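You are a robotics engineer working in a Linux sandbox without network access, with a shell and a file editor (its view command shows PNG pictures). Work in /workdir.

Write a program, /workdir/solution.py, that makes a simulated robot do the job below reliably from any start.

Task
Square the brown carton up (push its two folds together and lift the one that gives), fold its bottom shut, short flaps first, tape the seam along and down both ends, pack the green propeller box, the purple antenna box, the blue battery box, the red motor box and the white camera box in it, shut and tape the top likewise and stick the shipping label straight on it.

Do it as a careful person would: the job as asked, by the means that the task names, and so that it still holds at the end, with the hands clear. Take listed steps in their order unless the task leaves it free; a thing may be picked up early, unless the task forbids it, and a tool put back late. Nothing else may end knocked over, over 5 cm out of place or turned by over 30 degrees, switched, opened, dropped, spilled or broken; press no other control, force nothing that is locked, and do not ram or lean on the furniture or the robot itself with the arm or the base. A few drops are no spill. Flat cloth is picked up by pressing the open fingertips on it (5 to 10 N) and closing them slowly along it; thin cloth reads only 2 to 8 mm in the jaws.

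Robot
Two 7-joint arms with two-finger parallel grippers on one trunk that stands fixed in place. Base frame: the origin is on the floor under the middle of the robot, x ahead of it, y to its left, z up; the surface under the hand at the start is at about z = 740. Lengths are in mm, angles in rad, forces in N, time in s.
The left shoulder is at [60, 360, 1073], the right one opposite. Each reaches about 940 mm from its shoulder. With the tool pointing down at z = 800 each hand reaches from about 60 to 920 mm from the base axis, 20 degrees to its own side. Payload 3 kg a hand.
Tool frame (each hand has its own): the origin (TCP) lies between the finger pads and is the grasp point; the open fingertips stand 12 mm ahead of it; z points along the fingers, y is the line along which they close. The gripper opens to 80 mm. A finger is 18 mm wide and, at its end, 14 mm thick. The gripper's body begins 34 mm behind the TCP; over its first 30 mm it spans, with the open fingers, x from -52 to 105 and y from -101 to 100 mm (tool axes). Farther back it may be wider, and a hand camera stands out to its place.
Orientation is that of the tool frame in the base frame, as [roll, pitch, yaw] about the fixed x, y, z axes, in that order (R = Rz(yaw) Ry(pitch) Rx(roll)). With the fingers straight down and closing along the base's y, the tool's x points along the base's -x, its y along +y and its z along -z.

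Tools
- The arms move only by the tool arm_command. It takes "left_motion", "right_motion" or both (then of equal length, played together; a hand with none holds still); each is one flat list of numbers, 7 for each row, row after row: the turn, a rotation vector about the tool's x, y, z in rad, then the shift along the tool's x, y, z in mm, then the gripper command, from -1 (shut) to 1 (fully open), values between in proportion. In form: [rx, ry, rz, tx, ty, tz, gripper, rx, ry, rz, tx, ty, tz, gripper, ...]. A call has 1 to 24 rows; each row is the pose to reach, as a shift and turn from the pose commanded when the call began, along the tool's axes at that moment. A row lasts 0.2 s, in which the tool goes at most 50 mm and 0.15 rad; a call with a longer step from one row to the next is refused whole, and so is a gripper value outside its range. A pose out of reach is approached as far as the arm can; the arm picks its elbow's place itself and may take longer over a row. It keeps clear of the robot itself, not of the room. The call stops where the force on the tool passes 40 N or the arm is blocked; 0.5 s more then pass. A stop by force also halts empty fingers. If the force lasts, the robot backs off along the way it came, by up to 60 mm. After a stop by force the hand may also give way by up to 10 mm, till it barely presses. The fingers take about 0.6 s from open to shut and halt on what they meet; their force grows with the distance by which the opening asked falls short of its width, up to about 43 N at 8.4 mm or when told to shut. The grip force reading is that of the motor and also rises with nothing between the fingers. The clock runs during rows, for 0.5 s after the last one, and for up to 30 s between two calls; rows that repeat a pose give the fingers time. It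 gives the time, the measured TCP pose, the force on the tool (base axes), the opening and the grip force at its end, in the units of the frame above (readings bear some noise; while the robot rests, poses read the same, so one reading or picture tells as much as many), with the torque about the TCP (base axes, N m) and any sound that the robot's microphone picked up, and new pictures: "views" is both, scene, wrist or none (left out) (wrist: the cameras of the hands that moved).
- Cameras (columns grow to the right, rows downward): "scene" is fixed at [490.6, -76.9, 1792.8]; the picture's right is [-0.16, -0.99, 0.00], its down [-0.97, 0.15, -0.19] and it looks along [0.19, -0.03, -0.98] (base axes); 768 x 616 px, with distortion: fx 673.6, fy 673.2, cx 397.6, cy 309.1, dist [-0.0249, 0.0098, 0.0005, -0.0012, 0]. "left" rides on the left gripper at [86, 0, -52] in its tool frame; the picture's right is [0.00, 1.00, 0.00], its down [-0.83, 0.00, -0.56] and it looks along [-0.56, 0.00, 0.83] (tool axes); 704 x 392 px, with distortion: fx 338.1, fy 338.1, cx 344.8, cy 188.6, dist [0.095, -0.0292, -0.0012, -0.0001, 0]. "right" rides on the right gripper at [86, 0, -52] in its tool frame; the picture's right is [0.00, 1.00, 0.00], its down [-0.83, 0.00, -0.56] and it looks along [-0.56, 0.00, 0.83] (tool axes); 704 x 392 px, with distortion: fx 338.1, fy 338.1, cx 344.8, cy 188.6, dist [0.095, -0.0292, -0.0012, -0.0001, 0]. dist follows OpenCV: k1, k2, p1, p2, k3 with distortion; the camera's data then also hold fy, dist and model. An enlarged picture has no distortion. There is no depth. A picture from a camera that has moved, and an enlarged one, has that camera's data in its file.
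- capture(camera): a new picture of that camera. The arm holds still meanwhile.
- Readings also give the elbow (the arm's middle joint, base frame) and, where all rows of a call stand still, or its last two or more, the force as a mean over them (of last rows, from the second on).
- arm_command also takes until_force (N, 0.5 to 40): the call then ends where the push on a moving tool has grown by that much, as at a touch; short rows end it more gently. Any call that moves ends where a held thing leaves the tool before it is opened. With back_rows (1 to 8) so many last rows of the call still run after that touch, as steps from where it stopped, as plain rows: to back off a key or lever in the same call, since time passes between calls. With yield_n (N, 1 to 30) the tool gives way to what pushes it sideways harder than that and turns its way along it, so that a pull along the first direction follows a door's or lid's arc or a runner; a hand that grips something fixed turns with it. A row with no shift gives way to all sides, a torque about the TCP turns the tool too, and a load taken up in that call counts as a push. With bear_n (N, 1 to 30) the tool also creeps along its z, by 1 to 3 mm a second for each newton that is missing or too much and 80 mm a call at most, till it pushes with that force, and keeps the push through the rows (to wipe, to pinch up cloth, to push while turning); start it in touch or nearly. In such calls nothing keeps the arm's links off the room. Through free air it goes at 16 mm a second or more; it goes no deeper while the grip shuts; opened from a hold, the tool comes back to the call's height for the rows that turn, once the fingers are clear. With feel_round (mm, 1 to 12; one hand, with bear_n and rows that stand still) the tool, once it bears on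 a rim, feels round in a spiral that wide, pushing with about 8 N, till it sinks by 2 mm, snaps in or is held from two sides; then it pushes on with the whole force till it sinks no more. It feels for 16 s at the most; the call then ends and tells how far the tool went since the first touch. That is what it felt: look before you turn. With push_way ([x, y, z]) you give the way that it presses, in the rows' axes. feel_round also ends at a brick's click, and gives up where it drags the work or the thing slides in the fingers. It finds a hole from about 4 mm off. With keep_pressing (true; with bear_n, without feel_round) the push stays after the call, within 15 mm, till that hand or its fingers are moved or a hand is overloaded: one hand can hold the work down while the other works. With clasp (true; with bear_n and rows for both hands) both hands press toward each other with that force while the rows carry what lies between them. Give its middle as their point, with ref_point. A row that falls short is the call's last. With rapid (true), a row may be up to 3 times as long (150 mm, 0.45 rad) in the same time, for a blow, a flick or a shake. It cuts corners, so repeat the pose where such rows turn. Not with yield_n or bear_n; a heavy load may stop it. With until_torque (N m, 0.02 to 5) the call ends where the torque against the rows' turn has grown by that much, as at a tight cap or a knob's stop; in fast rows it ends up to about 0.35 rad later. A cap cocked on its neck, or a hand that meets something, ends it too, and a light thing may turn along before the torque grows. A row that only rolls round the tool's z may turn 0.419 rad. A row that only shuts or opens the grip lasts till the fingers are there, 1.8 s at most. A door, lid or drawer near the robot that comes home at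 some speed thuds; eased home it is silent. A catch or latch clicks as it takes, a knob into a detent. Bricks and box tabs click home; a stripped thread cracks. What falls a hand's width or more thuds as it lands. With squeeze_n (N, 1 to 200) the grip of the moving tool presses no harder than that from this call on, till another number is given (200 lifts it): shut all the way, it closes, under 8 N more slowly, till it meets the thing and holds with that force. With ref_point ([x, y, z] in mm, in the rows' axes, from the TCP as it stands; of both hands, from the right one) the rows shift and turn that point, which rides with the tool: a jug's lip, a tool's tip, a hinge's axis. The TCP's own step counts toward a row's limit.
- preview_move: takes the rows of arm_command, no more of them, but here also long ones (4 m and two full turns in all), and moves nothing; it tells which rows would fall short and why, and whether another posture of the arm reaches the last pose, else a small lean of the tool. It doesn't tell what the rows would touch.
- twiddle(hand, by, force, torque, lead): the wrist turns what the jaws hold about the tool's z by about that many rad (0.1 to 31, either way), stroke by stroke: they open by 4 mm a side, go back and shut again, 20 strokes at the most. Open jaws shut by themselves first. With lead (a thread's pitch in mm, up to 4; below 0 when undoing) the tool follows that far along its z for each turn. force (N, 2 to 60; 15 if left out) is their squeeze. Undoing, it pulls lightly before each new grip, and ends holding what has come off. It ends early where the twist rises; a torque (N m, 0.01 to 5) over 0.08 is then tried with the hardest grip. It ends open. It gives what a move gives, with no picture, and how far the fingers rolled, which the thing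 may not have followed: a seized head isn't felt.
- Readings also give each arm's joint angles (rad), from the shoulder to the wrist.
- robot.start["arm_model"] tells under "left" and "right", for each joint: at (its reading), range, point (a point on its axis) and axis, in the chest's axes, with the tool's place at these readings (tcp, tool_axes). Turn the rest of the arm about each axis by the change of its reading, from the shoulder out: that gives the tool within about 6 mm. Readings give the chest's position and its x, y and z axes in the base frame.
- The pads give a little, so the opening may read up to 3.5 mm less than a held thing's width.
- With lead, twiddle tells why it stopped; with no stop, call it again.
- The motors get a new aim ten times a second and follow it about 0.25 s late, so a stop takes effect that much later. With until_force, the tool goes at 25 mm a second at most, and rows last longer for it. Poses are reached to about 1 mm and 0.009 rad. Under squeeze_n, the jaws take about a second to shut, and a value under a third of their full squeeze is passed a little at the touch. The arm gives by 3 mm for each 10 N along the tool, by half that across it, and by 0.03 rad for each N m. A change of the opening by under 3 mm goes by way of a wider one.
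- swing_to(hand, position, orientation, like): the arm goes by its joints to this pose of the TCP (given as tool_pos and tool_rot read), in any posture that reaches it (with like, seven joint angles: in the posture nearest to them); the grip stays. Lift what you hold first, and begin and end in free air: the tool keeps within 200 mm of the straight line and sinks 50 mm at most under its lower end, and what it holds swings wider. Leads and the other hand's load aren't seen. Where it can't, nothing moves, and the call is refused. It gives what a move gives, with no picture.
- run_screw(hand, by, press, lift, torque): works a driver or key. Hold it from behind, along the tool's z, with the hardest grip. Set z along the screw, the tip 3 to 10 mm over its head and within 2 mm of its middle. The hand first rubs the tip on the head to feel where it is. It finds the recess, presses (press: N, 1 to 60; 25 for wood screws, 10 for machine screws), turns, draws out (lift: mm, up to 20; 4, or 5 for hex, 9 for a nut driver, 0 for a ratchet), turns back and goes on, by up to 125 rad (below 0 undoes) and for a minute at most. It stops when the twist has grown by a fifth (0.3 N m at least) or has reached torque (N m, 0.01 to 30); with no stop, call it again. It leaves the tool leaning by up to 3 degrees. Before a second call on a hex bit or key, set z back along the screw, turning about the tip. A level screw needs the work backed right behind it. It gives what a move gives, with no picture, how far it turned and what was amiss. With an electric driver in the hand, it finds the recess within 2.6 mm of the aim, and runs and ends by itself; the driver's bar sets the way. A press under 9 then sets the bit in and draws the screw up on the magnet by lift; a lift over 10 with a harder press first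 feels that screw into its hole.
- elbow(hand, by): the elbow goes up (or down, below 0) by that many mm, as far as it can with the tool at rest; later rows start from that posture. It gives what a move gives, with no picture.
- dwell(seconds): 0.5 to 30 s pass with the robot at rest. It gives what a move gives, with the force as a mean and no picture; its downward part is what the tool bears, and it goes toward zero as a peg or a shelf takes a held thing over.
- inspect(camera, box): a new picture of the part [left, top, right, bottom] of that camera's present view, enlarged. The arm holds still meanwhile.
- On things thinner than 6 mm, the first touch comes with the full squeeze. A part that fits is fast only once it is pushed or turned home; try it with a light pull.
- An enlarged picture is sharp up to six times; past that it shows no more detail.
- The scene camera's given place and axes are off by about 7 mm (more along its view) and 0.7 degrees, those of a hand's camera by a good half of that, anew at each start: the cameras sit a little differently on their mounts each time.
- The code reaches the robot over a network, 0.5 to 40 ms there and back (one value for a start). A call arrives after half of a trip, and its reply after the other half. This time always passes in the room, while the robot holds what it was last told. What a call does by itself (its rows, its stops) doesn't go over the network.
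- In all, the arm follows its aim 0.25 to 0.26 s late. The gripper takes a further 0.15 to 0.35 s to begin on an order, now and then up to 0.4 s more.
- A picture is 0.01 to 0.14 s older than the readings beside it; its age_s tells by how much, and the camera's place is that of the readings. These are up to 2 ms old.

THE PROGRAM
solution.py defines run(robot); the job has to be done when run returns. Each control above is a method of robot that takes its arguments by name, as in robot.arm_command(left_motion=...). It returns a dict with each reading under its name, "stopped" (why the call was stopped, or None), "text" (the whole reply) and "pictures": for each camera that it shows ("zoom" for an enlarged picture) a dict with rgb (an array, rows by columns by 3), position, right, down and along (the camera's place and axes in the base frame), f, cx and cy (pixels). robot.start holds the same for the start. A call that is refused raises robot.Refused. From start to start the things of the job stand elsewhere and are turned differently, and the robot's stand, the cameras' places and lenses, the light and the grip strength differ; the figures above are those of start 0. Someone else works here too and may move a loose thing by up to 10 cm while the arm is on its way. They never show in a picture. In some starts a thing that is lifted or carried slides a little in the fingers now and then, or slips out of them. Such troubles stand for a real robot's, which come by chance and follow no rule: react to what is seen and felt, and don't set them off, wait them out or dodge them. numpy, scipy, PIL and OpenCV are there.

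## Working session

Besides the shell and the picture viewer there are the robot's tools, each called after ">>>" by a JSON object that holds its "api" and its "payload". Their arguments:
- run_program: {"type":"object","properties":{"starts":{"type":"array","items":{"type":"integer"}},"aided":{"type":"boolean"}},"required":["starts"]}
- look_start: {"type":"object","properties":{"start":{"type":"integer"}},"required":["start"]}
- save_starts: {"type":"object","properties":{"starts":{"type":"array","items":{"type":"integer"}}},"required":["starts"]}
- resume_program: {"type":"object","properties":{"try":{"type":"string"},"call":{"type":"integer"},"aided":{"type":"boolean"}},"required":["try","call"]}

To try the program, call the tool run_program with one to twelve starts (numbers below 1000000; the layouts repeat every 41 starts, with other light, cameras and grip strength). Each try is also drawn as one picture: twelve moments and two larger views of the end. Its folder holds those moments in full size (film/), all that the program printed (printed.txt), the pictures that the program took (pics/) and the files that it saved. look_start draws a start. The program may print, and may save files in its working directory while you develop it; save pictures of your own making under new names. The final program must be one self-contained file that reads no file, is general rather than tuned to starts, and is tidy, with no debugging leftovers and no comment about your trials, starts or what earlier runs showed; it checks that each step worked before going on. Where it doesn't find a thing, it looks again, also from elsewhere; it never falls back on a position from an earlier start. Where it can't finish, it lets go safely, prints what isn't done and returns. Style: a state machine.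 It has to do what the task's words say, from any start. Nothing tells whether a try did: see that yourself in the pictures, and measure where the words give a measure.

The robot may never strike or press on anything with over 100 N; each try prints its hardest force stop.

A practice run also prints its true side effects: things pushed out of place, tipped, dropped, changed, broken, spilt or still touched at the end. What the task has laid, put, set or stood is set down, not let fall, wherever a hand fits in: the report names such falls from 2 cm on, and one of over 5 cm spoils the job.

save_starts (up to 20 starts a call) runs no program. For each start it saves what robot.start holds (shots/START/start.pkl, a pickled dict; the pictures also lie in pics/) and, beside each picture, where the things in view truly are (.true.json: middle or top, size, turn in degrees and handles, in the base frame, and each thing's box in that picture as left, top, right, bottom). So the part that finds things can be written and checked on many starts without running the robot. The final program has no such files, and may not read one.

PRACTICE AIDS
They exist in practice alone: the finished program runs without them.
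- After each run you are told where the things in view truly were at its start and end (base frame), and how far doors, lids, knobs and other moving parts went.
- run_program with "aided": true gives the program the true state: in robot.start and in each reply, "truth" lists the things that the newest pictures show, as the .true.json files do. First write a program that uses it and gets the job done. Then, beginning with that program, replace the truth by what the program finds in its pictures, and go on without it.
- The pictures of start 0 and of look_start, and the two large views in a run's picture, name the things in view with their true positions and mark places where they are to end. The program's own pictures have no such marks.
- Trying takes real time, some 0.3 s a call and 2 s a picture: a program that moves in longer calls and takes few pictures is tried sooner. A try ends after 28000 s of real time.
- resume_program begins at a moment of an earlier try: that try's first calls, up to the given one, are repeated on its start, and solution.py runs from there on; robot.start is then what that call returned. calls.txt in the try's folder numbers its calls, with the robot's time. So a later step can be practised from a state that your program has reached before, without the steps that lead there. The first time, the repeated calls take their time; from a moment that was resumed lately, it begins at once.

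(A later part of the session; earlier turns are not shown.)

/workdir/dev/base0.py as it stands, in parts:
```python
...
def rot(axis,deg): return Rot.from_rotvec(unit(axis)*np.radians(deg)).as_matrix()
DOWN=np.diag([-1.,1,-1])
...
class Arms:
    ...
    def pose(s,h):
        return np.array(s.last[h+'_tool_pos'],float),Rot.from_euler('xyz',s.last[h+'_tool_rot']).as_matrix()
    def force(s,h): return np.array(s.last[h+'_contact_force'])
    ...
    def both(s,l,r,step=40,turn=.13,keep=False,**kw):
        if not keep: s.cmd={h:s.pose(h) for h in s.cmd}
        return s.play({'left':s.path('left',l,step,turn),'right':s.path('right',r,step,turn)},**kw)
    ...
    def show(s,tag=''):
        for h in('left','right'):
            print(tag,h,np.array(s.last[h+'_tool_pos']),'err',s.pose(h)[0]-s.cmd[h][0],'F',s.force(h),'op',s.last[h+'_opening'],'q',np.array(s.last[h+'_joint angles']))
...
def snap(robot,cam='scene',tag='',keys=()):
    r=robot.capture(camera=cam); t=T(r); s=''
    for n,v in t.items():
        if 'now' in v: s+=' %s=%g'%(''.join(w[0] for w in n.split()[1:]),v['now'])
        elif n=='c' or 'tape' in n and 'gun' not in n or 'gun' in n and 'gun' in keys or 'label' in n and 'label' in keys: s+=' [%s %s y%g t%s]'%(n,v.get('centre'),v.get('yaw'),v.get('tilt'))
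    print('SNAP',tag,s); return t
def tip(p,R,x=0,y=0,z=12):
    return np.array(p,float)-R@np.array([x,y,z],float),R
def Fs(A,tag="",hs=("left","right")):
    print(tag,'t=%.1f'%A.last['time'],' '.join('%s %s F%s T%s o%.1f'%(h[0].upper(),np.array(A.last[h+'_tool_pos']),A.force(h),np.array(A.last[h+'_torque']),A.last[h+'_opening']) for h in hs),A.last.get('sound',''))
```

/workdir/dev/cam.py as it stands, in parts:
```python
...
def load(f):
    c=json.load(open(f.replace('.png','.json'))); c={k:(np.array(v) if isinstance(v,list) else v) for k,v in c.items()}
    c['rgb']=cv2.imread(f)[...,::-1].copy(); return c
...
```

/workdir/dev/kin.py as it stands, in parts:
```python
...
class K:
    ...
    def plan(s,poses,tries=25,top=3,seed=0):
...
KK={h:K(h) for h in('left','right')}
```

```bash
cd /workdir; cat dev/tab.py; python3 -c "
import json
for t in json.load(open('shots/21/pics/000_scene.true.json'))['things']: print(t)
" | cut -c1-330; python3 dev/tab.py
```

```text
import json,pickle,glob,numpy as np
for i in range(41):
    T={}
    for c in ['left','right','scene']:
        for t in json.load(open(f'shots/{i}/pics/000_{c}.true.json'))['things']:
            T.setdefault(t['name'],t)
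    s=pickle.load(open(f'shots/{i}/start.pkl','rb'))
    def g(n):
        t=T.get(n)
        if not t: return '-'
        return '%s %d'%([int(x) for x in t.get('centre',t.get('top'))[:2]],t.get('yaw'))
    ex=[n for n in T if not any(k in n for k in ['carton','box','label','tape gun','t-shirt'])]
    print(i,'in',g('brown carton inside'),'lab',g('shipping label'),'gun',g('red tape gun'),'sh',g('folded orange t-shirt'),ex, T['brown carton inside']['top'][2],T['brown carton inside']['size'])
{'name': 'brown carton', 'centre': [638.0, -160.0, 742.0], 'size': [210.0, 101.0, 4.0], 'yaw': -90.0, 'tilt': 0, 'foot_top_z': [740.0, 743.0], 'box': [351, 280, 473, 344]}
{'name': 'green propeller box', 'centre': [617.0, 77.0, 752.0], 'size': [36.0, 104.0, 24.0], 'yaw': 122.0, 'tilt': 0, 'foot_top_z': [740.0, 764.0], 'box': [239, 312, 312, 381]}
{'name': 'brown carton inside', 'top': [593.0, -160.0, 818.0], 'size': [198.0, 138.0], 'yaw': -90.0}
{'name': 'purple antenna box', 'centre': [625.0, 169.0, 753.0], 'size': [28.0, 88.0, 26.0], 'yaw': 80.0, 'tilt': 0, 'foot_top_z': [740.0, 766.0], 'box': [206, 327, 223, 392]}
{'name': 'blue battery box', 'centre': [382.0, 27.0, 756.0], 'size': [38.0, 72.0, 32.0], 'yaw': -137.0, 'tilt': 0, 'foot_top_z': [740.0, 772.0], 'box': [325, 468, 380, 533]}
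{'name': 'red motor box', 'centre': [518.0, 18.0, 757.0], 'size': [44.0, 44.0, 34.0], 'yaw': -85.0, 'tilt': 0, 'foot_top_z': [740.0, 774.0], 'box': [311, 378, 354, 424]}
{'name': 'white camera box', 'centre': [620.0, -10.0, 756.0], 'size': [40.0, 40.0, 32.0], 'yaw': -17.0, 'tilt': 0, 'foot_top_z': [740.0, 772.0], 'box': [318, 311, 350, 344]}
{'name': 'shipping label', 'centre': [775.0, 52.0, 815.0], 'size': [62.0, 100.0, 0.0], 'yaw': -67.0, 'tilt': 0, 'foot_top_z': [814.0, 816.0], 'box': [221, 190, 298, 265]}
{'name': 'brown carton back wall', 'centre': [639.0, -310.0, 751.0], 'moves': 'turns', 'axis': [-1.0, -0.01, 0.0], 'pivot': [640.0, -415.0, 749.0], 'now': 178.0, 'shut_open': [90.0, 0.0], 'box': [448, 219, 607, 313]}
{'name': 'brown carton back bottom flap', 'centre': [550.0, -310.0, 751.0], 'handles': [[521.0, -345.0, 751.0]], 'moves': 'turns', 'axis': [0.01, -1.0, 0.0], 'pivot': [588.0, -310.0, 751.0], 'now': 0.0, 'shut_open': [90.0, 0.0], 'box': [473, 273, 626, 360]}
{'name': 'brown carton back top flap', 'centre': [728.0, -309.0, 751.0], 'handles': [[758.0, -309.0, 751.0]], 'moves': 'turns', 'axis': [-0.01, 1.0, 0.0], 'pivot': [690.0, -309.0, 751.0], 'now': 0.0, 'shut_open': [90.0, 0.0], 'box': [435, 183, 556, 249]}
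{'name': 'folded orange t-shirt', 'centre': [635.0, 353.0, 792.0], 'size': [215.0, 244.0, 21.0], 'yaw': -90.0, 'tilt': 0, 'foot_top_z': [780.0, 804.0], 'box': [-4, 442, 58, 486]}
{'name': 'brown carton front bottom flap', 'centre': [549.0, -160.0, 742.0], 'handles': [[519.0, -127.0, 742.0]], 'moves': 'turns', 'axis': [-0.01, 1.0, 0.0], 'pivot': [587.0, -160.0, 742.0], 'now': 0.0, 'shut_open': [90.0, 0.0], 'box': [377, 313, 526, 392]}
{'name': 'brown carton left wall', 'centre': [638.0, -130.0, 748.0], 'moves': 'turns', 'axis': [-1.0, -0.01, 0.0], 'pivot': [638.0, -205.0, 749.0], 'now': 2.0, 'shut_open': [90.0, 0.0], 'box': [352, 253, 470, 341]}
{'name': 'red tape gun', 'centre': [625.0, -505.0, 769.0], 'size': [307.0, 125.0, 58.0], 'yaw': 19.0, 'tilt': 0, 'foot_top_z': [740.0, 798.0], 'handles': [[542.0, -551.0, 769.0]], 'box': [607, 243, 624, 253]}
{'name': 'brown carton left bottom flap', 'centre': [553.0, -130.0, 748.0], 'handles': [[523.0, -155.0, 749.0]], 'moves': 'turns', 'axis': [0.01, -1.0, 0.03], 'pivot': [591.0, -130.0, 748.0], 'now': 0.0, 'shut_open': [90.0, 0.0], 'box': [372, 310, 486, 390]}
0 in [615, -135] -128 lab [879, 70] -98 gun - sh - [] 818.0 [198.0, 138.0]
1 in [696, -266] -98 lab [837, -40] -93 gun - sh [735, 253] -90 [] 818.0 [198.0, 138.0]
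2 in [485, -146] -117 lab [748, 70] -90 gun - sh [635, 353] -90 [] 818.0 [198.0, 138.0]
3 in [541, -166] -163 lab [804, 6] -77 gun - sh [635, 303] -90 [] 818.0 [198.0, 138.0]
4 in [586, -79] -95 lab [774, 178] -71 gun [608, -436] 11 sh [635, 453] -90 [] 818.0 [198.0, 138.0]
5 in [656, -109] -91 lab [927, 133] -55 gun [722, -464] -4 sh - [] 818.0 [198.0, 138.0]
6 in [598, -229] 176 lab [854, -23] -91 gun - sh [735, 253] -90 [] 818.0 [198.0, 138.0]
7 in [600, -198] -64 lab [879, 62] -87 gun - sh [735, 353] -90 [] 818.0 [198.0, 138.0]
8 in [539, -151] -179 lab [767, 87] -95 gun - sh [635, 353] -90 [] 818.0 [198.0, 138.0]
9 in [669, -185] -83 lab [801, 53] -88 gun - sh [685, 303] -90 [] 818.0 [198.0, 138.0]
10 in [562, -151] -83 lab [799, 154] -75 gun - sh [685, 403] -90 [] 818.0 [198.0, 138.0]
11 in [590, -293] -74 lab [805, 27] -64 gun - sh [685, 303] -90 [] 818.0 [198.0, 138.0]
12 in [725, -200] -93 lab [886, 39] -116 gun - sh [735, 303] -90 [] 818.0 [198.0, 138.0]
13 in [671, -162] -67 lab [915, 174] -82 gun - sh [785, 403] -90 [] 818.0 [198.0, 138.0]
14 in [539, -230] -139 lab [824, 91] -104 gun - sh [685, 353] -90 [] 818.0 [198.0, 138.0]
15 in [616, -199] -95 lab [796, -1] -89 gun - sh [685, 303] -90 [] 818.0 [198.0, 138.0]
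16 in [561, -156] -73 lab [827, 114] -102 gun - sh - [] 818.0 [198.0, 138.0]
17 in [538, -93] -110 lab [841, 127] -92 gun - sh [685, 403] -90 [] 818.0 [198.0, 138.0]
18 in [635, -205] -90 lab [851, 7] -74 gun - sh [685, 303] -90 [] 818.0 [198.0, 138.0]
19 in [536, -225] -66 lab [815, 2] -87 gun [649, -535] -1 sh [685, 303] -90 [] 818.0 [198.0, 138.0]
20 in [646, -150] -92 lab [873, 104] -83 gun - sh [785, 353] -90 [] 818.0 [198.0, 138.0]
21 in [593, -160] -90 lab [775, 52] -67 gun [625, -505] 19 sh [635, 353] -90 [] 818.0 [198.0, 138.0]
22 in [522, -179] -48 lab [752, 138] -93 gun - sh - [] 818.0 [198.0, 138.0]
23 in [567, -199] -72 lab [808, 70] -86 gun - sh [685, 353] -90 [] 818.0 [198.0, 138.0]
24 in [520, -191] -70 lab [832, 58] -76 gun - sh [685, 353] -90 [] 818.0 [198.0, 138.0]
25 in [536, -11] 160 lab [845, 167] -100 gun [620, -342] 1 sh [685, 453] -90 [] 818.0 [198.0, 138.0]
26 in [519, -190] -103 lab [794, 99] -115 gun - sh [635, 353] -90 [] 818.0 [198.0, 138.0]
27 in [663, -176] -89 lab [905, 49] -91 gun [649, -496] -13 sh [735, 353] -90 [] 818.0 [198.0, 138.0]
28 in [667, -169] -89 lab [801, 124] -91 gun - sh [685, 403] -90 [] 818.0 [198.0, 138.0]
29 in [634, -113] -112 lab [872, 139] -97 gun - sh - [] 818.0 [198.0, 138.0]
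30 in [723, -262] 173 lab [860, 13] -75 gun - sh [735, 303] -90 [] 818.0 [198.0, 138.0]
31 in [628, -120] -85 lab [843, 139] -84 gun - sh - [] 818.0 [198.0, 138.0]
32 in [630, -224] -90 lab [899, 79] -71 gun - sh [785, 353] -90 [] 818.0 [198.0, 138.0]
33 in [586, -193] -158 lab [773, 105] -105 gun - sh [635, 353] -90 [] 818.0 [198.0, 138.0]
34 in [656, -185] -146 lab [848, 24] -70 gun - sh [735, 303] -90 [] 818.0 [198.0, 138.0]
35 in [643, -74] 172 lab [796, 166] -61 gun - sh [635, 453] -90 [] 818.0 [198.0, 138.0]
36 in [534, -240] -100 lab [755, -51] -84 gun - sh [635, 253] -90 [] 818.0 [198.0, 138.0]
37 in [599, -164] -88 lab [790, 50] -74 gun [616, -488] 4 sh [635, 353] -90 [] 818.0 [198.0, 138.0]
38 in [564, -143] -90 lab [764, 176] -75 gun - sh [635, 403] -90 [] 818.0 [198.0, 138.0]
39 in [519, -180] -87 lab [798, 10] -89 gun - sh [685, 303] -90 [] 818.0 [198.0, 138.0]
40 in [683, -65] 174 lab [830, 211] -96 gun - sh [735, 453] -90 [] 818.0 [198.0, 138.0]
```

```bash
cd /workdir; tail -3 runs/017_start21/calls.txt; cat > dev/k2.py <<'E'
exec(open('/workdir/dev/kin.py').read())
RR=rot(Z,90)@DOWN; RL=rot(Z,-90)@DOWN
for cx,cy in ((480,-190),(630,-290),(480,-90),(630,-90)):
  for nm,a,Bl,Br in (('camup',68,RR,RL),('camdown',48,RL,RR)):
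    for h,s,B in (('left',1,Bl),('right',-1,Br)):
        c=np.array([cx,cy+s*108,860])
        P=[tip(c,rot(Y,ps)@rot(X,-s*a)@B) for ps in np.linspace(-60,30,7)]
        print(cx,cy,nm,h,end=''); KK[h].plan(P,tries=10,top=1)
E
time python3 dev/k2.py
```

```text
40 90.8 s capture
41 116.3 s dwell
42 116.3 s capture
480 -190 camup left  margin 0.42 elbowz 1291 wristz 987 [ 0.26  0.51  0.39  2.3   2.44  0.99 -0.99] -> [0.14 0.52 0.51 2.21 2.03 0.74 0.04] -> [0.06 0.61 0.53 2.11 1.56 0.88 1.06]
480 -190 camup right  margin 0.48 elbowz 1322 wristz 985 [-0.14  0.36 -0.2   2.55  1.56  1.45 -0.85] -> [-0.07  0.32 -0.21  2.47  1.31  1.34  0.07] -> [-0.05  0.45 -0.24  2.27  1.07  1.53  0.9 ]
480 -190 camdown left  none
480 -190 camdown right  margin 0.33 elbowz 1095 wristz 863 [-1.68  1.33  0.85  2.67 -1.49 -0.23 -1.75] -> [-1.77  1.27  1.23  2.66 -0.88  0.48 -1.45] -> [-1.5   1.17  1.27  2.33 -0.36  1.06 -1.17]
630 -290 camup left  margin 0.61 elbowz 1178 wristz 982 [ 0.2   0.95  0.58  1.59  2.17  0.59 -0.84] -> [0.2  0.95 0.6  1.53 1.55 0.5  0.44] -> [0.26 1.01 0.45 1.39 1.24 0.86 1.47]
630 -290 camup right  margin 0.92 elbowz 1231 wristz 976 [-0.5   0.65  0.08  2.    1.37  1.41 -0.58] -> [-0.39  0.65 -0.    1.88  1.13  1.43  0.31] -> [-0.34  0.81 -0.06  1.6   0.95  1.7   1.13]
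630 -290 camdown left  none
630 -290 camdown right  margin 0.32 elbowz 1096 wristz 948 [-1.62  1.41  1.21  2.36 -0.02  0.17 -2.92] -> [-1.31  0.87  1.07  2.13  0.19  0.66 -2.23] -> [-0.91  0.92  0.76  1.63  0.16  1.4  -1.59]
480 -90 camup left  margin 0.60 elbowz 1282 wristz 987 [-0.53  0.66  0.93  2.44  2.15  0.81 -1.16] -> [-0.59  0.69  1.05  2.37  1.73  0.53 -0.05] -> [-0.52  0.7   0.91  2.28  1.23  0.76  1.08]
480 -90 camup right  margin 0.44 elbowz 1314 wristz 986 [-1.03  0.56  0.93  2.6   1.62  0.93 -0.93] -> [-0.92  0.45  0.9   2.53  1.33  0.88  0.12] -> [-0.77  0.52  0.72  2.37  0.99  1.09  1.06]
480 -90 camdown left  none
480 -90 camdown right  margin 0.15 elbowz 1231 wristz 990 [-1.45 -0.97  1.87  2.85  2.7   1.68 -3.5 ] -> [-1.53 -0.93  1.69  2.63  1.96  1.6  -2.79] -> [-1.91 -0.93  1.86  2.26  1.47  1.89 -2.19]
630 -90 camup left  margin 0.81 elbowz 1248 wristz 982 [ 0.03  0.65  0.32  2.04  2.02  0.97 -0.74] -> [0.04 0.65 0.33 1.94 1.6  0.88 0.32] -> [0.05 0.76 0.26 1.76 1.28 1.15 1.27]
630 -90 camup right  margin 0.88 elbowz 1262 wristz 980 [-0.18  0.57  0.15  2.16  1.73  1.21 -0.67] -> [-0.12  0.56  0.12  2.05  1.41  1.16  0.3 ] -> [-0.1   0.7   0.06  1.82  1.15  1.42  1.17]
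630 -90 camdown left  margin 0.11 elbowz 1212 wristz 982 [ 1.53  0.99 -1.07  2.19  2.75  1.16 -3.37] -> [ 1.3   0.84 -0.99  2.    1.95  1.15 -2.5 ] -> [ 0.93  0.94 -0.83  1.62  1.55  1.62 -1.74]
630 -90 camdown right  margin 0.22 elbowz 1202 wristz 986 [ 1.31  1.03 -1.17  2.39  2.57  1.57 -3.43] -> [ 1.18  0.96 -1.22  2.15  1.9   1.53 -2.67] -> [ 0.81  1.02 -1.04  1.71  1.48  1.89 -1.98]
real	0m12.054s
user	0m11.830s
sys	0m0.180s
```

```bash
cd /workdir; cat >> dev/base0.py <<'E'
RR=rot(Z,90)@DOWN; RL=rot(Z,-90)@DOWN
SG={'left':1,'right':-1}
def side(h,a,psi=0):
    return rot(Y,psi)@rot(X,-SG[h]*a)@(RR if h=='left' else RL)
E
cat > dev/e2.py <<'E'
def run(robot):
    A=Arms(robot); Fs(A)
    c=np.array([459,-196.5,860.]); W=rot(Z,3)
    def P(h,c,gap,psi,W=W,op=60):
        return tip(c+W@Y*SG[h]*(108.6+gap),W@side(h,68,psi),9)+(op,)
    A.both([(A.pose('left')[0]+[0,20,150],None)],[(A.pose('right')[0]+[0,-20,100],None)])
    A.both([P('left',c+[0,0,150],50,-45)],[P('right',c+[0,0,150],50,-45)]); A.show()
    A.both([P('left',c,30,-45)],[P('right',c,30,-45)]); A.show()
    for g in (10,3,0,-2,-4):
        A.both([P('left',c,g,-45)],[P('right',c,g,-45)],step=8,keep=g<3); Fs(A,'g%d'%g)
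    snap(robot)
    up=np.array([0,0,70.])
    A.both([P('left',c+up,g,-45)],[P('right',c+up,g,-45)],keep=True,step=20); Fs(A,'up'); snap(robot)
    cs=[(c+up+[41*(1+np.sin(np.radians(p-45))),0,0],p) for p in range(-38,46,7)]+[(c+up+[41,0,0],45)]
    cs=[(c+up+[41*(p+45)/90,0,0],p) for p in np.linspace(-38,45,13)]
    A.both([P('left',q,g,p) for q,p in cs],[P('right',q,g,p) for q,p in cs],keep=True); Fs(A,'turned'); t=snap(robot)
    print({k:v.get('centre') for k,v in t.items() if k[0]=='c'})
    q=c+[41,0,0]; q[2]=740+125.5+6
    A.both([P('left',q,g,45)],[P('right',q,g,45)],keep=True,step=15); Fs(A,'low')
    for k in range(4):
        q[2]-=2
        A.both([P('left',q,g,45)],[P('right',q,g,45)],keep=True); Fs(A,'low%d'%k)
        if A.force('left')[2]+A.force('right')[2]>3: break
    snap(robot)
    A.both([P('left',q,20,45),P('left',q+[0,0,100],80,45)],[P('right',q,20,45),P('right',q+[0,0,100],80,45)],keep=True,step=15); t=snap(robot)
    print({k:v.get('centre') for k,v in t.items() if k[0]=='c'})
E
cat dev/base0.py dev/e2.py > solution.py
```

```text
(no output)
```

>>> {"api": "resume_program", "payload": {"try": "runs/017_start21", "call": 42, "aided": true}}

```text
start 21: the program ran to its end; ended at 138 s after 19 calls; force stops 0; side effects: none; picture: runs/018_start21/film.png
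truly, at the start (base frame, mm): brown carton middle [638.0, -160.0, 742.0], turned -90.0 degrees; green propeller box middle [617.0, 77.0, 752.0], turned 122.0 degrees; brown carton inside top [593.0, -160.0, 818.0], turned -90.0 degrees; purple antenna box middle [625.0, 169.0, 753.0], turned 80.0 degrees; blue battery box middle [382.0, 27.0, 756.0], turned -137.0 degrees; red motor box middle [518.0, 18.0, 757.0], turned -85.0 degrees; white camera box middle [620.0, -10.0, 756.0], turned -17.0 degrees; shipping label middle [775.0, 52.0, 815.0], turned -67.0 degrees; brown carton back wall middle [639.0, -310.0, 751.0], turned to 178.0 degrees (shut 90.0, open 0.0); brown carton back bottom flap middle [550.0, -310.0, 751.0], turned to 0.0 degrees (shut 90.0, open 0.0); brown carton back top flap middle [728.0, -309.0, 751.0], turned to 0.0 degrees (shut 90.0, open 0.0); folded orange t-shirt middle [635.0, 353.0, 792.0], turned -90.0 degrees; brown carton front bottom flap middle [549.0, -160.0, 742.0], turned to 0.0 degrees (shut 90.0, open 0.0); brown carton left wall middle [638.0, -130.0, 748.0], turned to 2.0 degrees (shut 90.0, open 0.0); red tape gun middle [625.0, -505.0, 769.0], turned 19.0 degrees; brown carton left bottom flap middle [553.0, -130.0, 748.0], turned to 0.0 degrees (shut 90.0, open 0.0)
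truly, at the end (base frame, mm): brown carton middle [380.0, -203.0, 866.0], turned -86.0 degrees; green propeller box middle [617.0, 77.0, 752.0], turned 122.0 degrees; brown carton inside top [456.0, -198.0, 911.0], turned -86.0 degrees; purple antenna box middle [625.0, 169.0, 753.0], turned 80.0 degrees; blue battery box middle [382.0, 27.0, 756.0], turned -137.0 degrees; red motor box middle [518.0, 18.0, 757.0], turned -85.0 degrees; white camera box middle [620.0, -10.0, 756.0], turned -17.0 degrees; shipping label middle [775.0, 52.0, 815.0], turned -67.0 degrees; brown carton right bottom flap middle [463.0, -305.0, 951.0], turned to -0.0 degrees (shut 90.0, open 0.0); brown carton left bottom flap middle [450.0, -92.0, 951.0], turned to 0.0 degrees (shut 90.0, open 0.0); brown carton right wall middle [463.0, -305.0, 866.0], turned to 89.9 degrees (shut 90.0, open 0.0); brown carton left wall middle [450.0, -92.0, 866.0], turned to 89.9 degrees (shut 90.0, open 0.0); brown carton back bottom flap middle [533.0, -194.0, 955.0], turned to 0.4 degrees (shut 90.0, open 0.0); brown carton right top flap middle [463.0, -305.0, 782.0], turned to -0.0 degrees (shut 90.0, open 0.0); brown carton left top flap middle [450.0, -92.0, 782.0], turned to 0.0 degrees (shut 90.0, open 0.0); brown carton back wall middle [533.0, -194.0, 866.0], turned to 90.1 degrees (shut 90.0, open 0.0)
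truly, parts that move: brown carton back wall turns from 90 (shut) to 0 (open) degrees: 178 at the start, 46.7 to 178 on the way, 90.1 at the end; brown carton back bottom flap turns from 90 (shut) to 0 (open) degrees: 0 at the start, 0 to 0.4 on the way, 0.4 at the end; brown carton back top flap turns from 90 (shut) to 0 (open) degrees: 0 at the start, 0 to 0 on the way, 0 at the end; brown carton front bottom flap turns from 90 (shut) to 0 (open) degrees: 0 at the start, 0 to 0.5 on the way, 0.4 at the end; brown carton left wall turns from 90 (shut) to 0 (open) degrees: 2 at the start, 2 to 133.3 on the way, 89.9 at the end; brown carton left bottom flap turns from 90 (shut) to 0 (open) degrees: 0 at the start, 0 to 0 on the way, 0 at the end; brown carton right wall turns from 90 (shut) to 0 (open) degrees: 122 at the start, 78.9 to 133.3 on the way, 89.9 at the end; brown carton left top flap turns from 90 (shut) to 0 (open) degrees: 0 at the start, 0 to 0 on the way, 0 at the end
 L [454.3 -72.7 859.2] F[-1.7  5.1  3.6] T[ 0.    0.07 -0.1 ] o59.9 R [ 468.9 -319.1  858.3] F[ 0.1 -5.   3.7] T[ 0.1  -0.04 -0.01] o60.2 
g-4 t=127.7 L [454.3 -72.8 859.2] F[-1.2  9.7  3.2] T[-0.03  0.1  -0.1 ] o59.8 R [ 468.9 -318.7  858.4] F[ 0.7 -8.8  0.2] T[ 0.09 -0.03 -0.1 ] o60.3 
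SNAP   [c [460.0, -194.0, 742.0] y-87 t0] rw=89.2 lw=89.2 rtf=-0 ltf=0 lbf=0 rbf=-0 bw=90.8 btf=0 bbf=0.4 ftf=0
up t=129.2 L [454.2 -73.2 927.6] F[-1.3  7.7  0.2] T[-0.01 -0.05  0.  ] o59.9 R [ 468.2 -319.1  925.8] F[ 0.5 -7.5 -0.7] T[0.03 0.01 0.02] o60.2 
SNAP   [c [459.0, -196.0, 810.0] y-87 t0] rw=90 lw=90 rtf=-0 ltf=0 lbf=0 rbf=-0 bw=90 btf=0 bbf=0.4 ftf=0
turned t=132.4 L [490.9 -73.  928.3] F[-0.2  9.2 -1.2] T[-0.09 -0.07 -0.05] o59.9 R [ 504.2 -319.   927.5] F[ 0.6 -9.7 -0.8] T[ 0.1  -0.05  0.04] o59.8 
SNAP   [c [381.0, -202.0, 929.0] y-87 t89] rw=89.6 lw=89.6 rtf=-0 ltf=0 lbf=0 rbf=-0 bw=90.4 btf=0 bbf=0.4 ftf=0 fbf=0.4
{'c': [381.0, -202.0, 929.0], 'c inside': None, 'c right wall': [464.0, -305.0, 930.0], 'c left wall': [451.0, -91.0, 929.0], 'c right top flap': [464.0, -305.0, 845.0], 'c left top flap': [452.0, -91.0, 844.0], 'c left bottom flap': [451.0, -91.0, 1014.0], 'c right bottom flap': [463.0, -305.0, 1015.0], 'c back wall': [534.0, -194.0, 930.0], 'c back top flap': [535.0, -194.0, 842.0], 'c back bottom flap': [533.0, -194.0, 1019.0], 'c front top flap': [382.0, -202.0, 840.0], 'c front bottom flap': [380.0, -202.0, 1018.0]}
low t=133.8 L [490.7 -73.7 868.2] F[-0.9  8.9 -0.2] T[-0.08 -0.1  -0.07] o59.9 R [ 504.  -319.6  869. ] F[ 1.6 -8.9 -0.2] T[0.07 0.   0.02] o59.8 
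low0 t=134.6 L [491.  -73.3 866.2] F[-1.6  9.6  1.5] T[-0.18 -0.02 -0.13] o59.9 R [ 504.1 -319.2  868. ] F[ 0.6 -9.  -0.1] T[0.06 0.15 0.04] o59.8 
low1 t=135.3 L [490.5 -73.  865. ] F[0.1 8.8 3.3] T[-0.15  0.16 -0.01] o59.9 R [ 504.5 -318.9  866. ] F[  0.4 -10.7   0.2] T[0.08 0.2  0.07] o59.8 
SNAP   [c [381.0, -203.0, 867.0] y-87 t90] rw=90.1 lw=90.1 rtf=-0 ltf=0 lbf=0 rbf=-0 bw=89.9 btf=0 bbf=0.4 ftf=1
SNAP   [c [380.0, -203.0, 866.0] y-86 t90] rbf=-0 lbf=0 rw=89.9 lw=89.9 bbf=0.4 rtf=-0 ltf=0 bw=90.1
{'c': [380.0, -203.0, 866.0], 'c inside': None, 'c right bottom flap': [463.0, -305.0, 951.0], 'c left bottom flap': [450.0, -92.0, 951.0], 'c right wall': [463.0, -305.0, 866.0], 'c left wall': [450.0, -92.0, 866.0], 'c back bottom flap': [533.0, -194.0, 955.0], 'c right top flap': [463.0, -305.0, 782.0], 'c left top flap': [450.0, -92.0, 782.0], 'c back wall': [533.0, -194.0, 866.0]}
```

View /workdir/runs/018_start21/film.png

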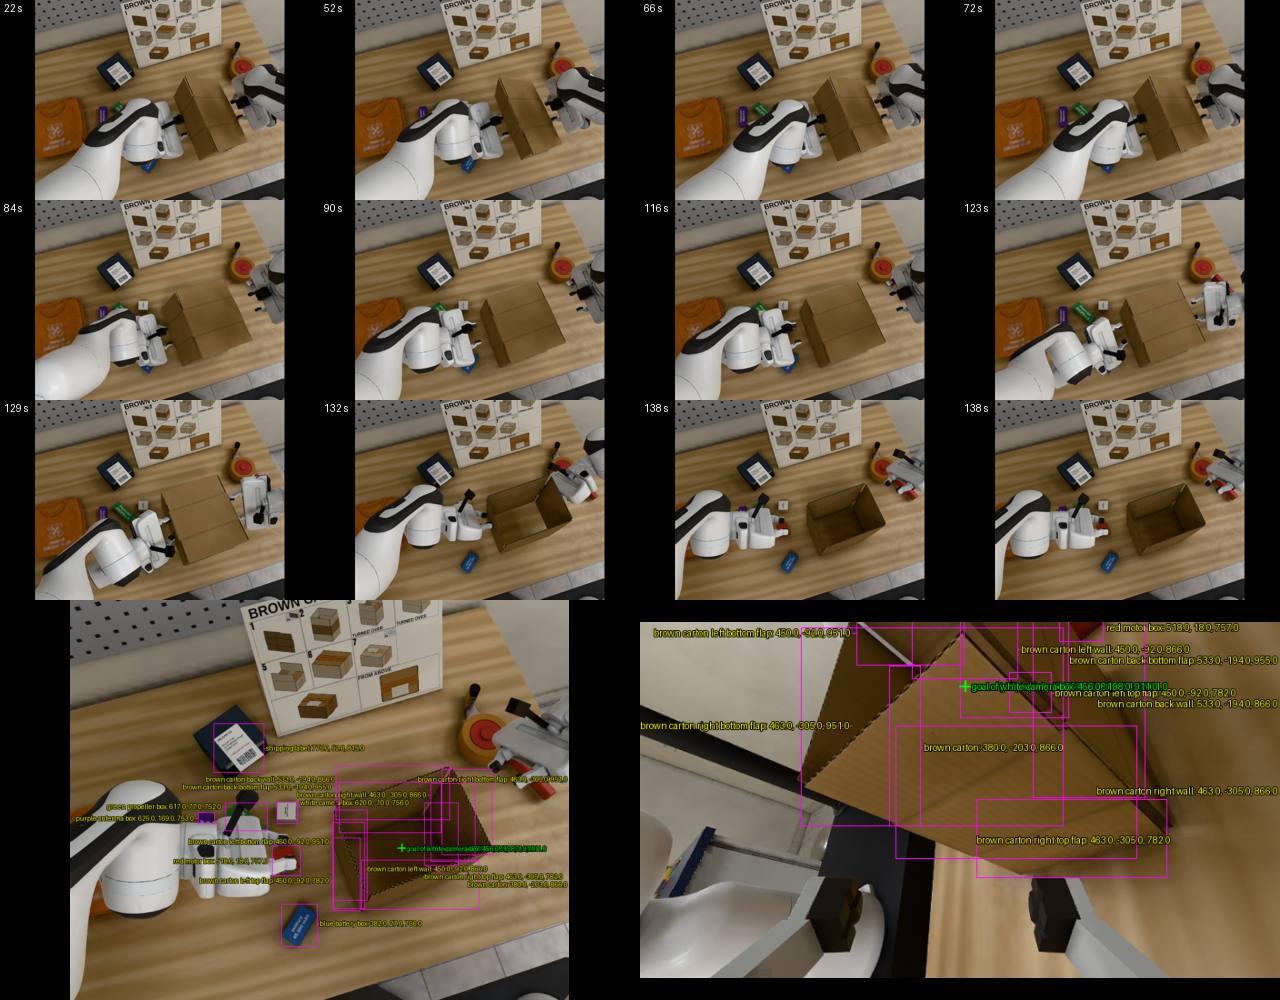

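```bash
cd /workdir; tail -3 runs/018_start21/calls.txt; cat runs/018_start21/printed.txt | head -20
```

```text
59 135.4 s capture
60 138.1 s arm_command
61 138.1 s capture
 t=116.1 L [462.9 -24.4 888.7] F[-0.3 -0.6  0.1] T[-0.02 -0.01 -0.02] o50.2 R [ 458.8 -394.2  952.5] F[-0.4  0.1 -0.7] T[-0.02 -0.02  0.  ] o50.2 
 left [ 453.4  -24.5 1007.9] err [ 0.74 -1.    0.62] F [-0.1 -0.8 -1.5] op 59.9 q [ 0.4  -0.03  0.26  2.51  2.29  0.79 -0.32]
 right [ 472.3 -368.9 1008.4] err [1.52 0.32 1.12] F [ 1.1 -0.1  0. ] op 60.0 q [-1.18 -0.04  0.68  2.54  1.22  1.54 -0.22]
 left [458.5 -46.1 859.4] err [ 4.79 -2.63  2.12] F [-1.   0.7  0. ] op 59.9 q [ 0.41  0.42  0.23  2.39  2.44  0.98 -0.67]
 right [ 470.8 -348.9  855.8] err [ 1.07  0.35 -1.48] F [-0.1  0.3  0.6] op 60.0 q [-1.14  0.49  0.7   2.5   1.12  1.11 -0.45]
g10 t=124.6 L [451.7 -63.2 855.6] F[ 0.5 -0.7 -0.4] T[0.01 0.01 0.  ] o59.9 R [ 467.1 -329.5  857.2] F[ 0.  -0.7 -0.2] T[0.01 0.01 0.03] o60.0 
g3 t=125.5 L [454.5 -70.1 859. ] F[-1.2  1.  -0.5] T[ 0.03  0.   -0.01] o59.9 R [ 468.  -321.7  857.8] F[ 0.5 -0.7 -0.8] T[ 0.07 -0.01 -0.05] o60.0 
g0 t=126.3 L [454.3 -72.  859.2] F[-1.   3.7  0.7] T[ 0.11  0.05 -0.12] o59.9 R [ 468.9 -319.6  858.3] F[ 1.3 -2.4  1.8] T[ 0.13 -0.02 -0.11] o60.2 
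g-2 t=127.0 L [454.3 -72.7 859.2] F[-1.7  5.1  3.6] T[ 0.    0.07 -0.1 ] o59.9 R [ 468.9 -319.1  858.3] F[ 0.1 -5.   3.7] T[ 0.1  -0.04 -0.01] o60.2 
g-4 t=127.7 L [454.3 -72.8 859.2] F[-1.2  9.7  3.2] T[-0.03  0.1  -0.1 ] o59.8 R [ 468.9 -318.7  858.4] F[ 0.7 -8.8  0.2] T[ 0.09 -0.03 -0.1 ] o60.3 
SNAP   [c [460.0, -194.0, 742.0] y-87 t0] rw=89.2 lw=89.2 rtf=-0 ltf=0 lbf=0 rbf=-0 bw=90.8 btf=0 bbf=0.4 ftf=0
up t=129.2 L [454.2 -73.2 927.6] F[-1.3  7.7  0.2] T[-0.01 -0.05  0.  ] o59.9 R [ 468.2 -319.1  925.8] F[ 0.5 -7.5 -0.7] T[0.03 0.01 0.02] o60.2 
SNAP   [c [459.0, -196.0, 810.0] y-87 t0] rw=90 lw=90 rtf=-0 ltf=0 lbf=0 rbf=-0 bw=90 btf=0 bbf=0.4 ftf=0
turned t=132.4 L [490.9 -73.  928.3] F[-0.2  9.2 -1.2] T[-0.09 -0.07 -0.05] o59.9 R [ 504.2 -319.   927.5] F[ 0.6 -9.7 -0.8] T[ 0.1  -0.05  0.04] o59.8 
SNAP   [c [381.0, -202.0, 929.0] y-87 t89] rw=89.6 lw=89.6 rtf=-0 ltf=0 lbf=0 rbf=-0 bw=90.4 btf=0 bbf=0.4 ftf=0 fbf=0.4
{'c': [381.0, -202.0, 929.0], 'c inside': None, 'c right wall': [464.0, -305.0, 930.0], 'c left wall': [451.0, -91.0, 929.0], 'c right top flap': [464.0, -305.0, 845.0], 'c left top flap': [452.0, -91.0, 844.0], 'c left bottom flap': [451.0, -91.0, 1014.0], 'c right bottom flap': [463.0, -305.0, 1015.0], 'c back wall': [534.0, -194.0, 930.0], 'c back top flap': [535.0, -194.0, 842.0], 'c back bottom flap': [533.0, -194.0, 1019.0], 'c front top flap': [382.0, -202.0, 840.0], 'c front bottom flap': [380.0, -202.0, 1018.0]}
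low t=133.8 L [490.7 -73.7 868.2] F[-0.9  8.9 -0.2] T[-0.08 -0.1  -0.07] o59.9 R [ 504.  -319.6  869. ] F[ 1.6 -8.9 -0.2] T[0.07 0.   0.02] o59.8 
low0 t=134.6 L [491.  -73.3 866.2] F[-1.6  9.6  1.5] T[-0.18 -0.02 -0.13] o59.9 R [ 504.1 -319.2  868. ] F[ 0.6 -9.  -0.1] T[0.06 0.15 0.04] o59.8 
low1 t=135.3 L [490.5 -73.  865. ] F[0.1 8.8 3.3] T[-0.15  0.16 -0.01] o59.9 R [ 504.5 -318.9  866. ] F[  0.4 -10.7   0.2] T[0.08 0.2  0.07] o59.8 
SNAP   [c [381.0, -203.0, 867.0] y-87 t90] rw=90.1 lw=90.1 rtf=-0 ltf=0 lbf=0 rbf=-0 bw=89.9 btf=0 bbf=0.4 ftf=1
```

```bash
cd /workdir; cat > dev/e3.py <<'E'
def run(robot):
    A=Arms(robot); Fs(A)
    c=np.array([456.5,-198.5,917.]); W=rot(Z,3.5)
    def P(h,th,r,a=68,off=0):
        s=SG[h]; t=np.radians(th)
        d=np.array([0,-s*np.sin(t),np.cos(t)]); n=np.array([0,s*np.cos(t),np.sin(t)])
        return tip(c+W@(Y*s*105+d*r+n*(3.6+off)),W@side(h,a),-9)+(6,)
    def to(seq,**kw):
        A.both([P('left',*q) for q in seq],[P('right',*q) for q in seq],step=15,**kw); Fs(A,str(seq[-1])); t=snap(robot); return t
    to([(0,40,68,50)])
    to([(0,40,68,15)])
    to([(0,40,68,8)])
    for th in (10,30,50,70,90,105):
        t=to([(th-d,np.interp(th,[0,50,90],[40,35,28])) for d in (10,5,0)],keep=True)
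        r=robot.dwell(seconds=2); print('   mean',np.array(r['left_contact_force']),np.array(r['right_contact_force']),t.get('c left bottom flap',{}).get('centre'),t.get('c left bottom flap',{}).get('pivot'))
    to([(90,28),(70,28),(50,28),(30,28),(10,28,68,10),(0,40,68,60)],keep=True)
    robot.dwell(seconds=10); snap(robot)
E
cat dev/base0.py dev/e3.py > solution.py
```

```text
(no output)
```

>>> {"api": "resume_program", "payload": {"try": "runs/018_start21", "call": 61, "aided": true}}

```text
start 21: the program ran to its end; ended at 178 s after 28 calls; force stops 0; side effects: none; picture: runs/019_start21/film.png
truly, at the start (base frame, mm): brown carton middle [638.0, -160.0, 742.0], turned -90.0 degrees; green propeller box middle [617.0, 77.0, 752.0], turned 122.0 degrees; brown carton inside top [593.0, -160.0, 818.0], turned -90.0 degrees; purple antenna box middle [625.0, 169.0, 753.0], turned 80.0 degrees; blue battery box middle [382.0, 27.0, 756.0], turned -137.0 degrees; red motor box middle [518.0, 18.0, 757.0], turned -85.0 degrees; white camera box middle [620.0, -10.0, 756.0], turned -17.0 degrees; shipping label middle [775.0, 52.0, 815.0], turned -67.0 degrees; brown carton back wall middle [639.0, -310.0, 751.0], turned to 178.0 degrees (shut 90.0, open 0.0); brown carton back bottom flap middle [550.0, -310.0, 751.0], turned to 0.0 degrees (shut 90.0, open 0.0); brown carton back top flap middle [728.0, -309.0, 751.0], turned to 0.0 degrees (shut 90.0, open 0.0); folded orange t-shirt middle [635.0, 353.0, 792.0], turned -90.0 degrees; brown carton front bottom flap middle [549.0, -160.0, 742.0], turned to 0.0 degrees (shut 90.0, open 0.0); brown carton left wall middle [638.0, -130.0, 748.0], turned to 2.0 degrees (shut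 90.0, open 0.0); red tape gun middle [625.0, -505.0, 769.0], turned 19.0 degrees; brown carton left bottom flap middle [553.0, -130.0, 748.0], turned to 0.0 degrees (shut 90.0, open 0.0)
truly, at the end (base frame, mm): brown carton middle [379.0, -203.0, 866.0], turned -86.0 degrees; green propeller box middle [617.0, 77.0, 752.0], turned 122.0 degrees; brown carton inside top [456.0, -198.0, 911.0], turned -86.0 degrees; purple antenna box middle [625.0, 169.0, 753.0], turned 80.0 degrees; blue battery box middle [382.0, 27.0, 756.0], turned -137.0 degrees; red motor box middle [518.0, 18.0, 757.0], turned -85.0 degrees; white camera box middle [620.0, -10.0, 756.0], turned -17.0 degrees; shipping label middle [775.0, 52.0, 815.0], turned -67.0 degrees; brown carton left bottom flap middle [451.0, -120.0, 939.0], turned to 47.2 degrees (shut 90.0, open 0.0); brown carton right bottom flap middle [461.0, -276.0, 938.0], turned to 50.1 degrees (shut 90.0, open 0.0); brown carton right wall middle [463.0, -305.0, 866.0], turned to 89.6 degrees (shut 90.0, open 0.0); brown carton left wall middle [449.0, -92.0, 866.0], turned to 89.6 degrees (shut 90.0, open 0.0); brown carton back bottom flap middle [533.0, -194.0, 955.0], turned to 0.4 degrees (shut 90.0, open 0.0); brown carton front bottom flap middle [380.0, -203.0, 955.0], turned to 0.4 degrees (shut 90.0, open 0.0); brown carton right top flap middle [463.0, -306.0, 782.0], turned to -0.0 degrees (shut 90.0, open 0.0); brown carton left top flap middle [449.0, -92.0, 782.0], turned to 0.0 degrees (shut 90.0, open 0.0)
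truly, parts that move: brown carton back wall turns from 90 (shut) to 0 (open) degrees: 178 at the start, 89.6 to 178 on the way, 90.4 at the end; brown carton back bottom flap turns from 90 (shut) to 0 (open) degrees: 0 at the start, 0 to 0.4 on the way, 0.4 at the end; brown carton back top flap turns from 90 (shut) to 0 (open) degrees: 0 at the start, 0 to 0 on the way, -0 at the end; brown carton front bottom flap turns from 90 (shut) to 0 (open) degrees: 0 at the start, 0 to 0.4 on the way, 0.4 at the end; brown carton left wall turns from 90 (shut) to 0 (open) degrees: 2 at the start, 2 to 90.4 on the way, 89.6 at the end; brown carton left bottom flap turns from 90 (shut) to 0 (open) degrees: 0 at the start, 0 to 85.9 on the way, 47.2 at the end; brown carton left top flap turns from 90 (shut) to 0 (open) degrees: 0 at the start, 0 to 0 on the way, 0 at the end; brown carton right wall turns from 90 (shut) to 0 (open) degrees: 78.9 at the start, 78.9 to 90.4 on the way, 89.6 at the end
 F[ 0.   3.6 -0.5] T[0.01 0.   0.02] o6.9 R [ 464.3 -310.4  968.7] F[ 0.  -3.2  0.7] T[ 0.   -0.01 -0.01] o6.8 
SNAP   [c [380.0, -204.0, 867.0] y-86 t90] rbf=11.4 lbf=11.8 rw=89.7 lw=89.7 bbf=0.4 fbf=0.4 bw=90.3 rtf=-0 ltf=0
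   mean [-1.4  3.1 -1. ] [-0.2 -3.9 -0.4] [450.0, -100.0, 951.0] [450.0, -93.0, 914.0]
(30, np.float64(37.0)) t=147.0 L [450.4 -99.7 966.7] F[-0.2  4.8  3.6] T[0.04 0.   0.  ] o6.9 R [ 462.5 -297.2  964.3] F[ 1.  -3.7  6.6] T[0.   0.02 0.01] o6.8 
SNAP   [c [379.0, -203.0, 866.0] y-86 t90] rbf=25.3 lbf=23.2 rw=89.7 lw=89.7 bbf=0.4 fbf=0.4 bw=90.3 rtf=-0 ltf=0
   mean [0.7 4.9 3.2] [ 0.9 -3.1  5.4] [450.0, -107.0, 948.0] [449.0, -92.0, 913.0]
(50, np.float64(35.0)) t=150.8 L [ 451.3 -109.5  959. ] F[-1.   2.2  6.4] T[-0.02  0.04 -0.01] o7.0 R [ 461.6 -288.5  957. ] F[ 1.1 -2.9  5.7] T[ 0.01 -0.04 -0.03] o6.6 
SNAP   [c [379.0, -203.0, 866.0] y-86 t90] rbf=41.2 lbf=40.1 rw=89.7 lw=89.7 bbf=0.4 fbf=0.4 bw=90.3 rtf=-0 ltf=0
   mean [-1.   1.3  5.3] [ 1.6 -2.4  5.4] [450.0, -117.0, 942.0] [449.0, -92.0, 913.0]
(70, np.float64(31.5)) t=154.5 L [ 451.1 -114.7  948.5] F[-0.3  1.3  6.6] T[-0.04 -0.06  0.02] o6.6 R [ 460.6 -283.5  946. ] F[0.7 0.2 6.4] T[ 0.03 -0.04 -0.02] o6.6 
SNAP   [c [378.0, -203.0, 866.0] y-86 t90] lbf=56 rbf=59.4 rw=89.7 lw=89.7 bbf=0.4 fbf=0.4 bw=90.3 rtf=-0 ltf=0
   mean [0.8 0.6 5.2] [0.5 0.8 6.5] [450.0, -124.0, 935.0] [448.0, -92.0, 913.0]
(90, np.float64(28.0)) t=158.2 L [ 451.6 -115.4  937.2] F[1.5 0.2 6.2] T[-0.05 -0.05  0.04] o6.6 R [ 461.4 -283.9  934.8] F[0.  0.1 5.9] T[ 0.04 -0.01 -0.01] o7.0 
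SNAP   [c [379.0, -203.0, 866.0] y-86 t90] lbf=73.3 rbf=76.5 rw=89.7 lw=89.7 bbf=0.4 fbf=0.4 bw=90.3 rtf=-0 ltf=0
   mean [0.4 0.  6.1] [-0.9  0.5  6.3] [451.0, -129.0, 924.0] [449.0, -92.0, 913.0]
(105, np.float64(28.0)) t=162.0 L [ 451.1 -114.8  930.2] F[-0.4  0.   6.4] T[-0.05  0.02 -0.02] o6.6 R [ 461.6 -282.7  927.1] F[0.7 0.7 5.1] T[0.07 0.   0.02] o7.0 
SNAP   [c [379.0, -203.0, 866.0] y-86 t90] lbf=85.5 rbf=90.9 rw=89.7 lw=89.7 bbf=0.4 fbf=0.4 bw=90.3 rtf=-0 ltf=0
   mean [ 0.1 -0.4  5.4] [1.5 0.8 4.9] [451.0, -130.0, 916.0] [449.0, -92.0, 913.0]
(0, 40, 68, 60) t=167.1 L [446.  -23.1 971.6] F[ 0.7  0.9 -0.2] T[-0.01  0.02 -0.01] o6.6 R [ 466.8 -376.1  968.9] F[-0.1  0.1 -0.5] T[-0.04  0.02  0.01] o7.0 
SNAP   [c [379.0, -203.0, 866.0] y-86 t90] lbf=47.2 rbf=50.1 rw=89.6 lw=89.6 bbf=0.4 fbf=0.4 rtf=-0 ltf=0
SNAP   [c [379.0, -203.0, 866.0] y-86 t90] lbf=47.2 rbf=50.1 rw=89.6 lw=89.6 bbf=0.4 fbf=0.4 rtf=-0 ltf=0
```

```bash
cd /workdir; cat runs/019_start21/printed.txt; tail -1 runs/019_start21/calls.txt
```

```text
 t=137.8 L [485.4   8.8 966.6] F[-0.3 -0.6  0.1] T[-0.02 -0.01 -0.02] o60.2 R [ 507.8 -400.6  967. ] F[-0.4  0.  -0.5] T[-0.03 -0.02  0.  ] o60.2 
(0, 40, 68, 50) t=139.9 L [446.7 -34.7 969.4] F[0.3 0.6 0.2] T[ 0.   -0.04  0.02] o6.9 R [ 465.4 -363.   969.3] F[-0.7  0.3  0.4] T[-0.01 -0.03 -0.05] o6.8 
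SNAP   [c [380.0, -203.0, 866.0] y-87 t90] lbf=0 rbf=-0 lw=90.1 rw=90.1 bbf=0.4 fbf=0.4 ltf=0 rtf=-0 bw=89.9
(0, 40, 68, 15) t=141.3 L [447.6 -66.4 968.1] F[-0.2 -0.2 -0.1] T[ 0.02  0.02 -0.01] o6.9 R [ 466.4 -329.5  970.1] F[-0.4  0.4 -0.2] T[0.02 0.02 0.01] o6.8 
SNAP   [c [380.0, -203.0, 866.0] y-87 t90] lbf=0 rbf=-0 lw=90.1 rw=90.1 bbf=0.4 fbf=0.4 bw=89.9 ltf=0 rtf=-0
(0, 40, 68, 8) t=142.1 L [449.5 -74.8 970.8] F[ 0.5 -0.6 -0.2] T[ 0.03  0.02 -0.01] o6.9 R [ 464.3 -323.2  969.8] F[-0.1 -0.3 -1.6] T[ 0.03 -0.03  0.03] o6.8 
SNAP   [c [380.0, -203.0, 866.0] y-87 t90] lbf=0 rbf=-0 rw=90.1 lw=90.1 bbf=0.4 fbf=0.4 bw=89.9 rtf=-0 ltf=0
(10, np.float64(39.0)) t=143.3 L [450.5 -88.8 970.5] F[ 0.   3.6 -0.5] T[0.01 0.   0.02] o6.9 R [ 464.3 -310.4  968.7] F[ 0.  -3.2  0.7] T[ 0.   -0.01 -0.01] o6.8 
SNAP   [c [380.0, -204.0, 867.0] y-86 t90] rbf=11.4 lbf=11.8 rw=89.7 lw=89.7 bbf=0.4 fbf=0.4 bw=90.3 rtf=-0 ltf=0
   mean [-1.4  3.1 -1. ] [-0.2 -3.9 -0.4] [450.0, -100.0, 951.0] [450.0, -93.0, 914.0]
(30, np.float64(37.0)) t=147.0 L [450.4 -99.7 966.7] F[-0.2  4.8  3.6] T[0.04 0.   0.  ] o6.9 R [ 462.5 -297.2  964.3] F[ 1.  -3.7  6.6] T[0.   0.02 0.01] o6.8 
SNAP   [c [379.0, -203.0, 866.0] y-86 t90] rbf=25.3 lbf=23.2 rw=89.7 lw=89.7 bbf=0.4 fbf=0.4 bw=90.3 rtf=-0 ltf=0
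   mean [0.7 4.9 3.2] [ 0.9 -3.1  5.4] [450.0, -107.0, 948.0] [449.0, -92.0, 913.0]
(50, np.float64(35.0)) t=150.8 L [ 451.3 -109.5  959. ] F[-1.   2.2  6.4] T[-0.02  0.04 -0.01] o7.0 R [ 461.6 -288.5  957. ] F[ 1.1 -2.9  5.7] T[ 0.01 -0.04 -0.03] o6.6 
SNAP   [c [379.0, -203.0, 866.0] y-86 t90] rbf=41.2 lbf=40.1 rw=89.7 lw=89.7 bbf=0.4 fbf=0.4 bw=90.3 rtf=-0 ltf=0
   mean [-1.   1.3  5.3] [ 1.6 -2.4  5.4] [450.0, -117.0, 942.0] [449.0, -92.0, 913.0]
(70, np.float64(31.5)) t=154.5 L [ 451.1 -114.7  948.5] F[-0.3  1.3  6.6] T[-0.04 -0.06  0.02] o6.6 R [ 460.6 -283.5  946. ] F[0.7 0.2 6.4] T[ 0.03 -0.04 -0.02] o6.6 
SNAP   [c [378.0, -203.0, 866.0] y-86 t90] lbf=56 rbf=59.4 rw=89.7 lw=89.7 bbf=0.4 fbf=0.4 bw=90.3 rtf=-0 ltf=0
   mean [0.8 0.6 5.2] [0.5 0.8 6.5] [450.0, -124.0, 935.0] [448.0, -92.0, 913.0]
(90, np.float64(28.0)) t=158.2 L [ 451.6 -115.4  937.2] F[1.5 0.2 6.2] T[-0.05 -0.05  0.04] o6.6 R [ 461.4 -283.9  934.8] F[0.  0.1 5.9] T[ 0.04 -0.01 -0.01] o7.0 
SNAP   [c [379.0, -203.0, 866.0] y-86 t90] lbf=73.3 rbf=76.5 rw=89.7 lw=89.7 bbf=0.4 fbf=0.4 bw=90.3 rtf=-0 ltf=0
   mean [0.4 0.  6.1] [-0.9  0.5  6.3] [451.0, -129.0, 924.0] [449.0, -92.0, 913.0]
(105, np.float64(28.0)) t=162.0 L [ 451.1 -114.8  930.2] F[-0.4  0.   6.4] T[-0.05  0.02 -0.02] o6.6 R [ 461.6 -282.7  927.1] F[0.7 0.7 5.1] T[0.07 0.   0.02] o7.0 
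SNAP   [c [379.0, -203.0, 866.0] y-86 t90] lbf=85.5 rbf=90.9 rw=89.7 lw=89.7 bbf=0.4 fbf=0.4 bw=90.3 rtf=-0 ltf=0
   mean [ 0.1 -0.4  5.4] [1.5 0.8 4.9] [451.0, -130.0, 916.0] [449.0, -92.0, 913.0]
(0, 40, 68, 60) t=167.1 L [446.  -23.1 971.6] F[ 0.7  0.9 -0.2] T[-0.01  0.02 -0.01] o6.6 R [ 466.8 -376.1  968.9] F[-0.1  0.1 -0.5] T[-0.04  0.02  0.01] o7.0 
SNAP   [c [379.0, -203.0, 866.0] y-86 t90] lbf=47.2 rbf=50.1 rw=89.6 lw=89.6 bbf=0.4 fbf=0.4 rtf=-0 ltf=0
SNAP   [c [379.0, -203.0, 866.0] y-86 t90] lbf=47.2 rbf=50.1 rw=89.6 lw=89.6 bbf=0.4 fbf=0.4 rtf=-0 ltf=0
89 177.8 s capture
```

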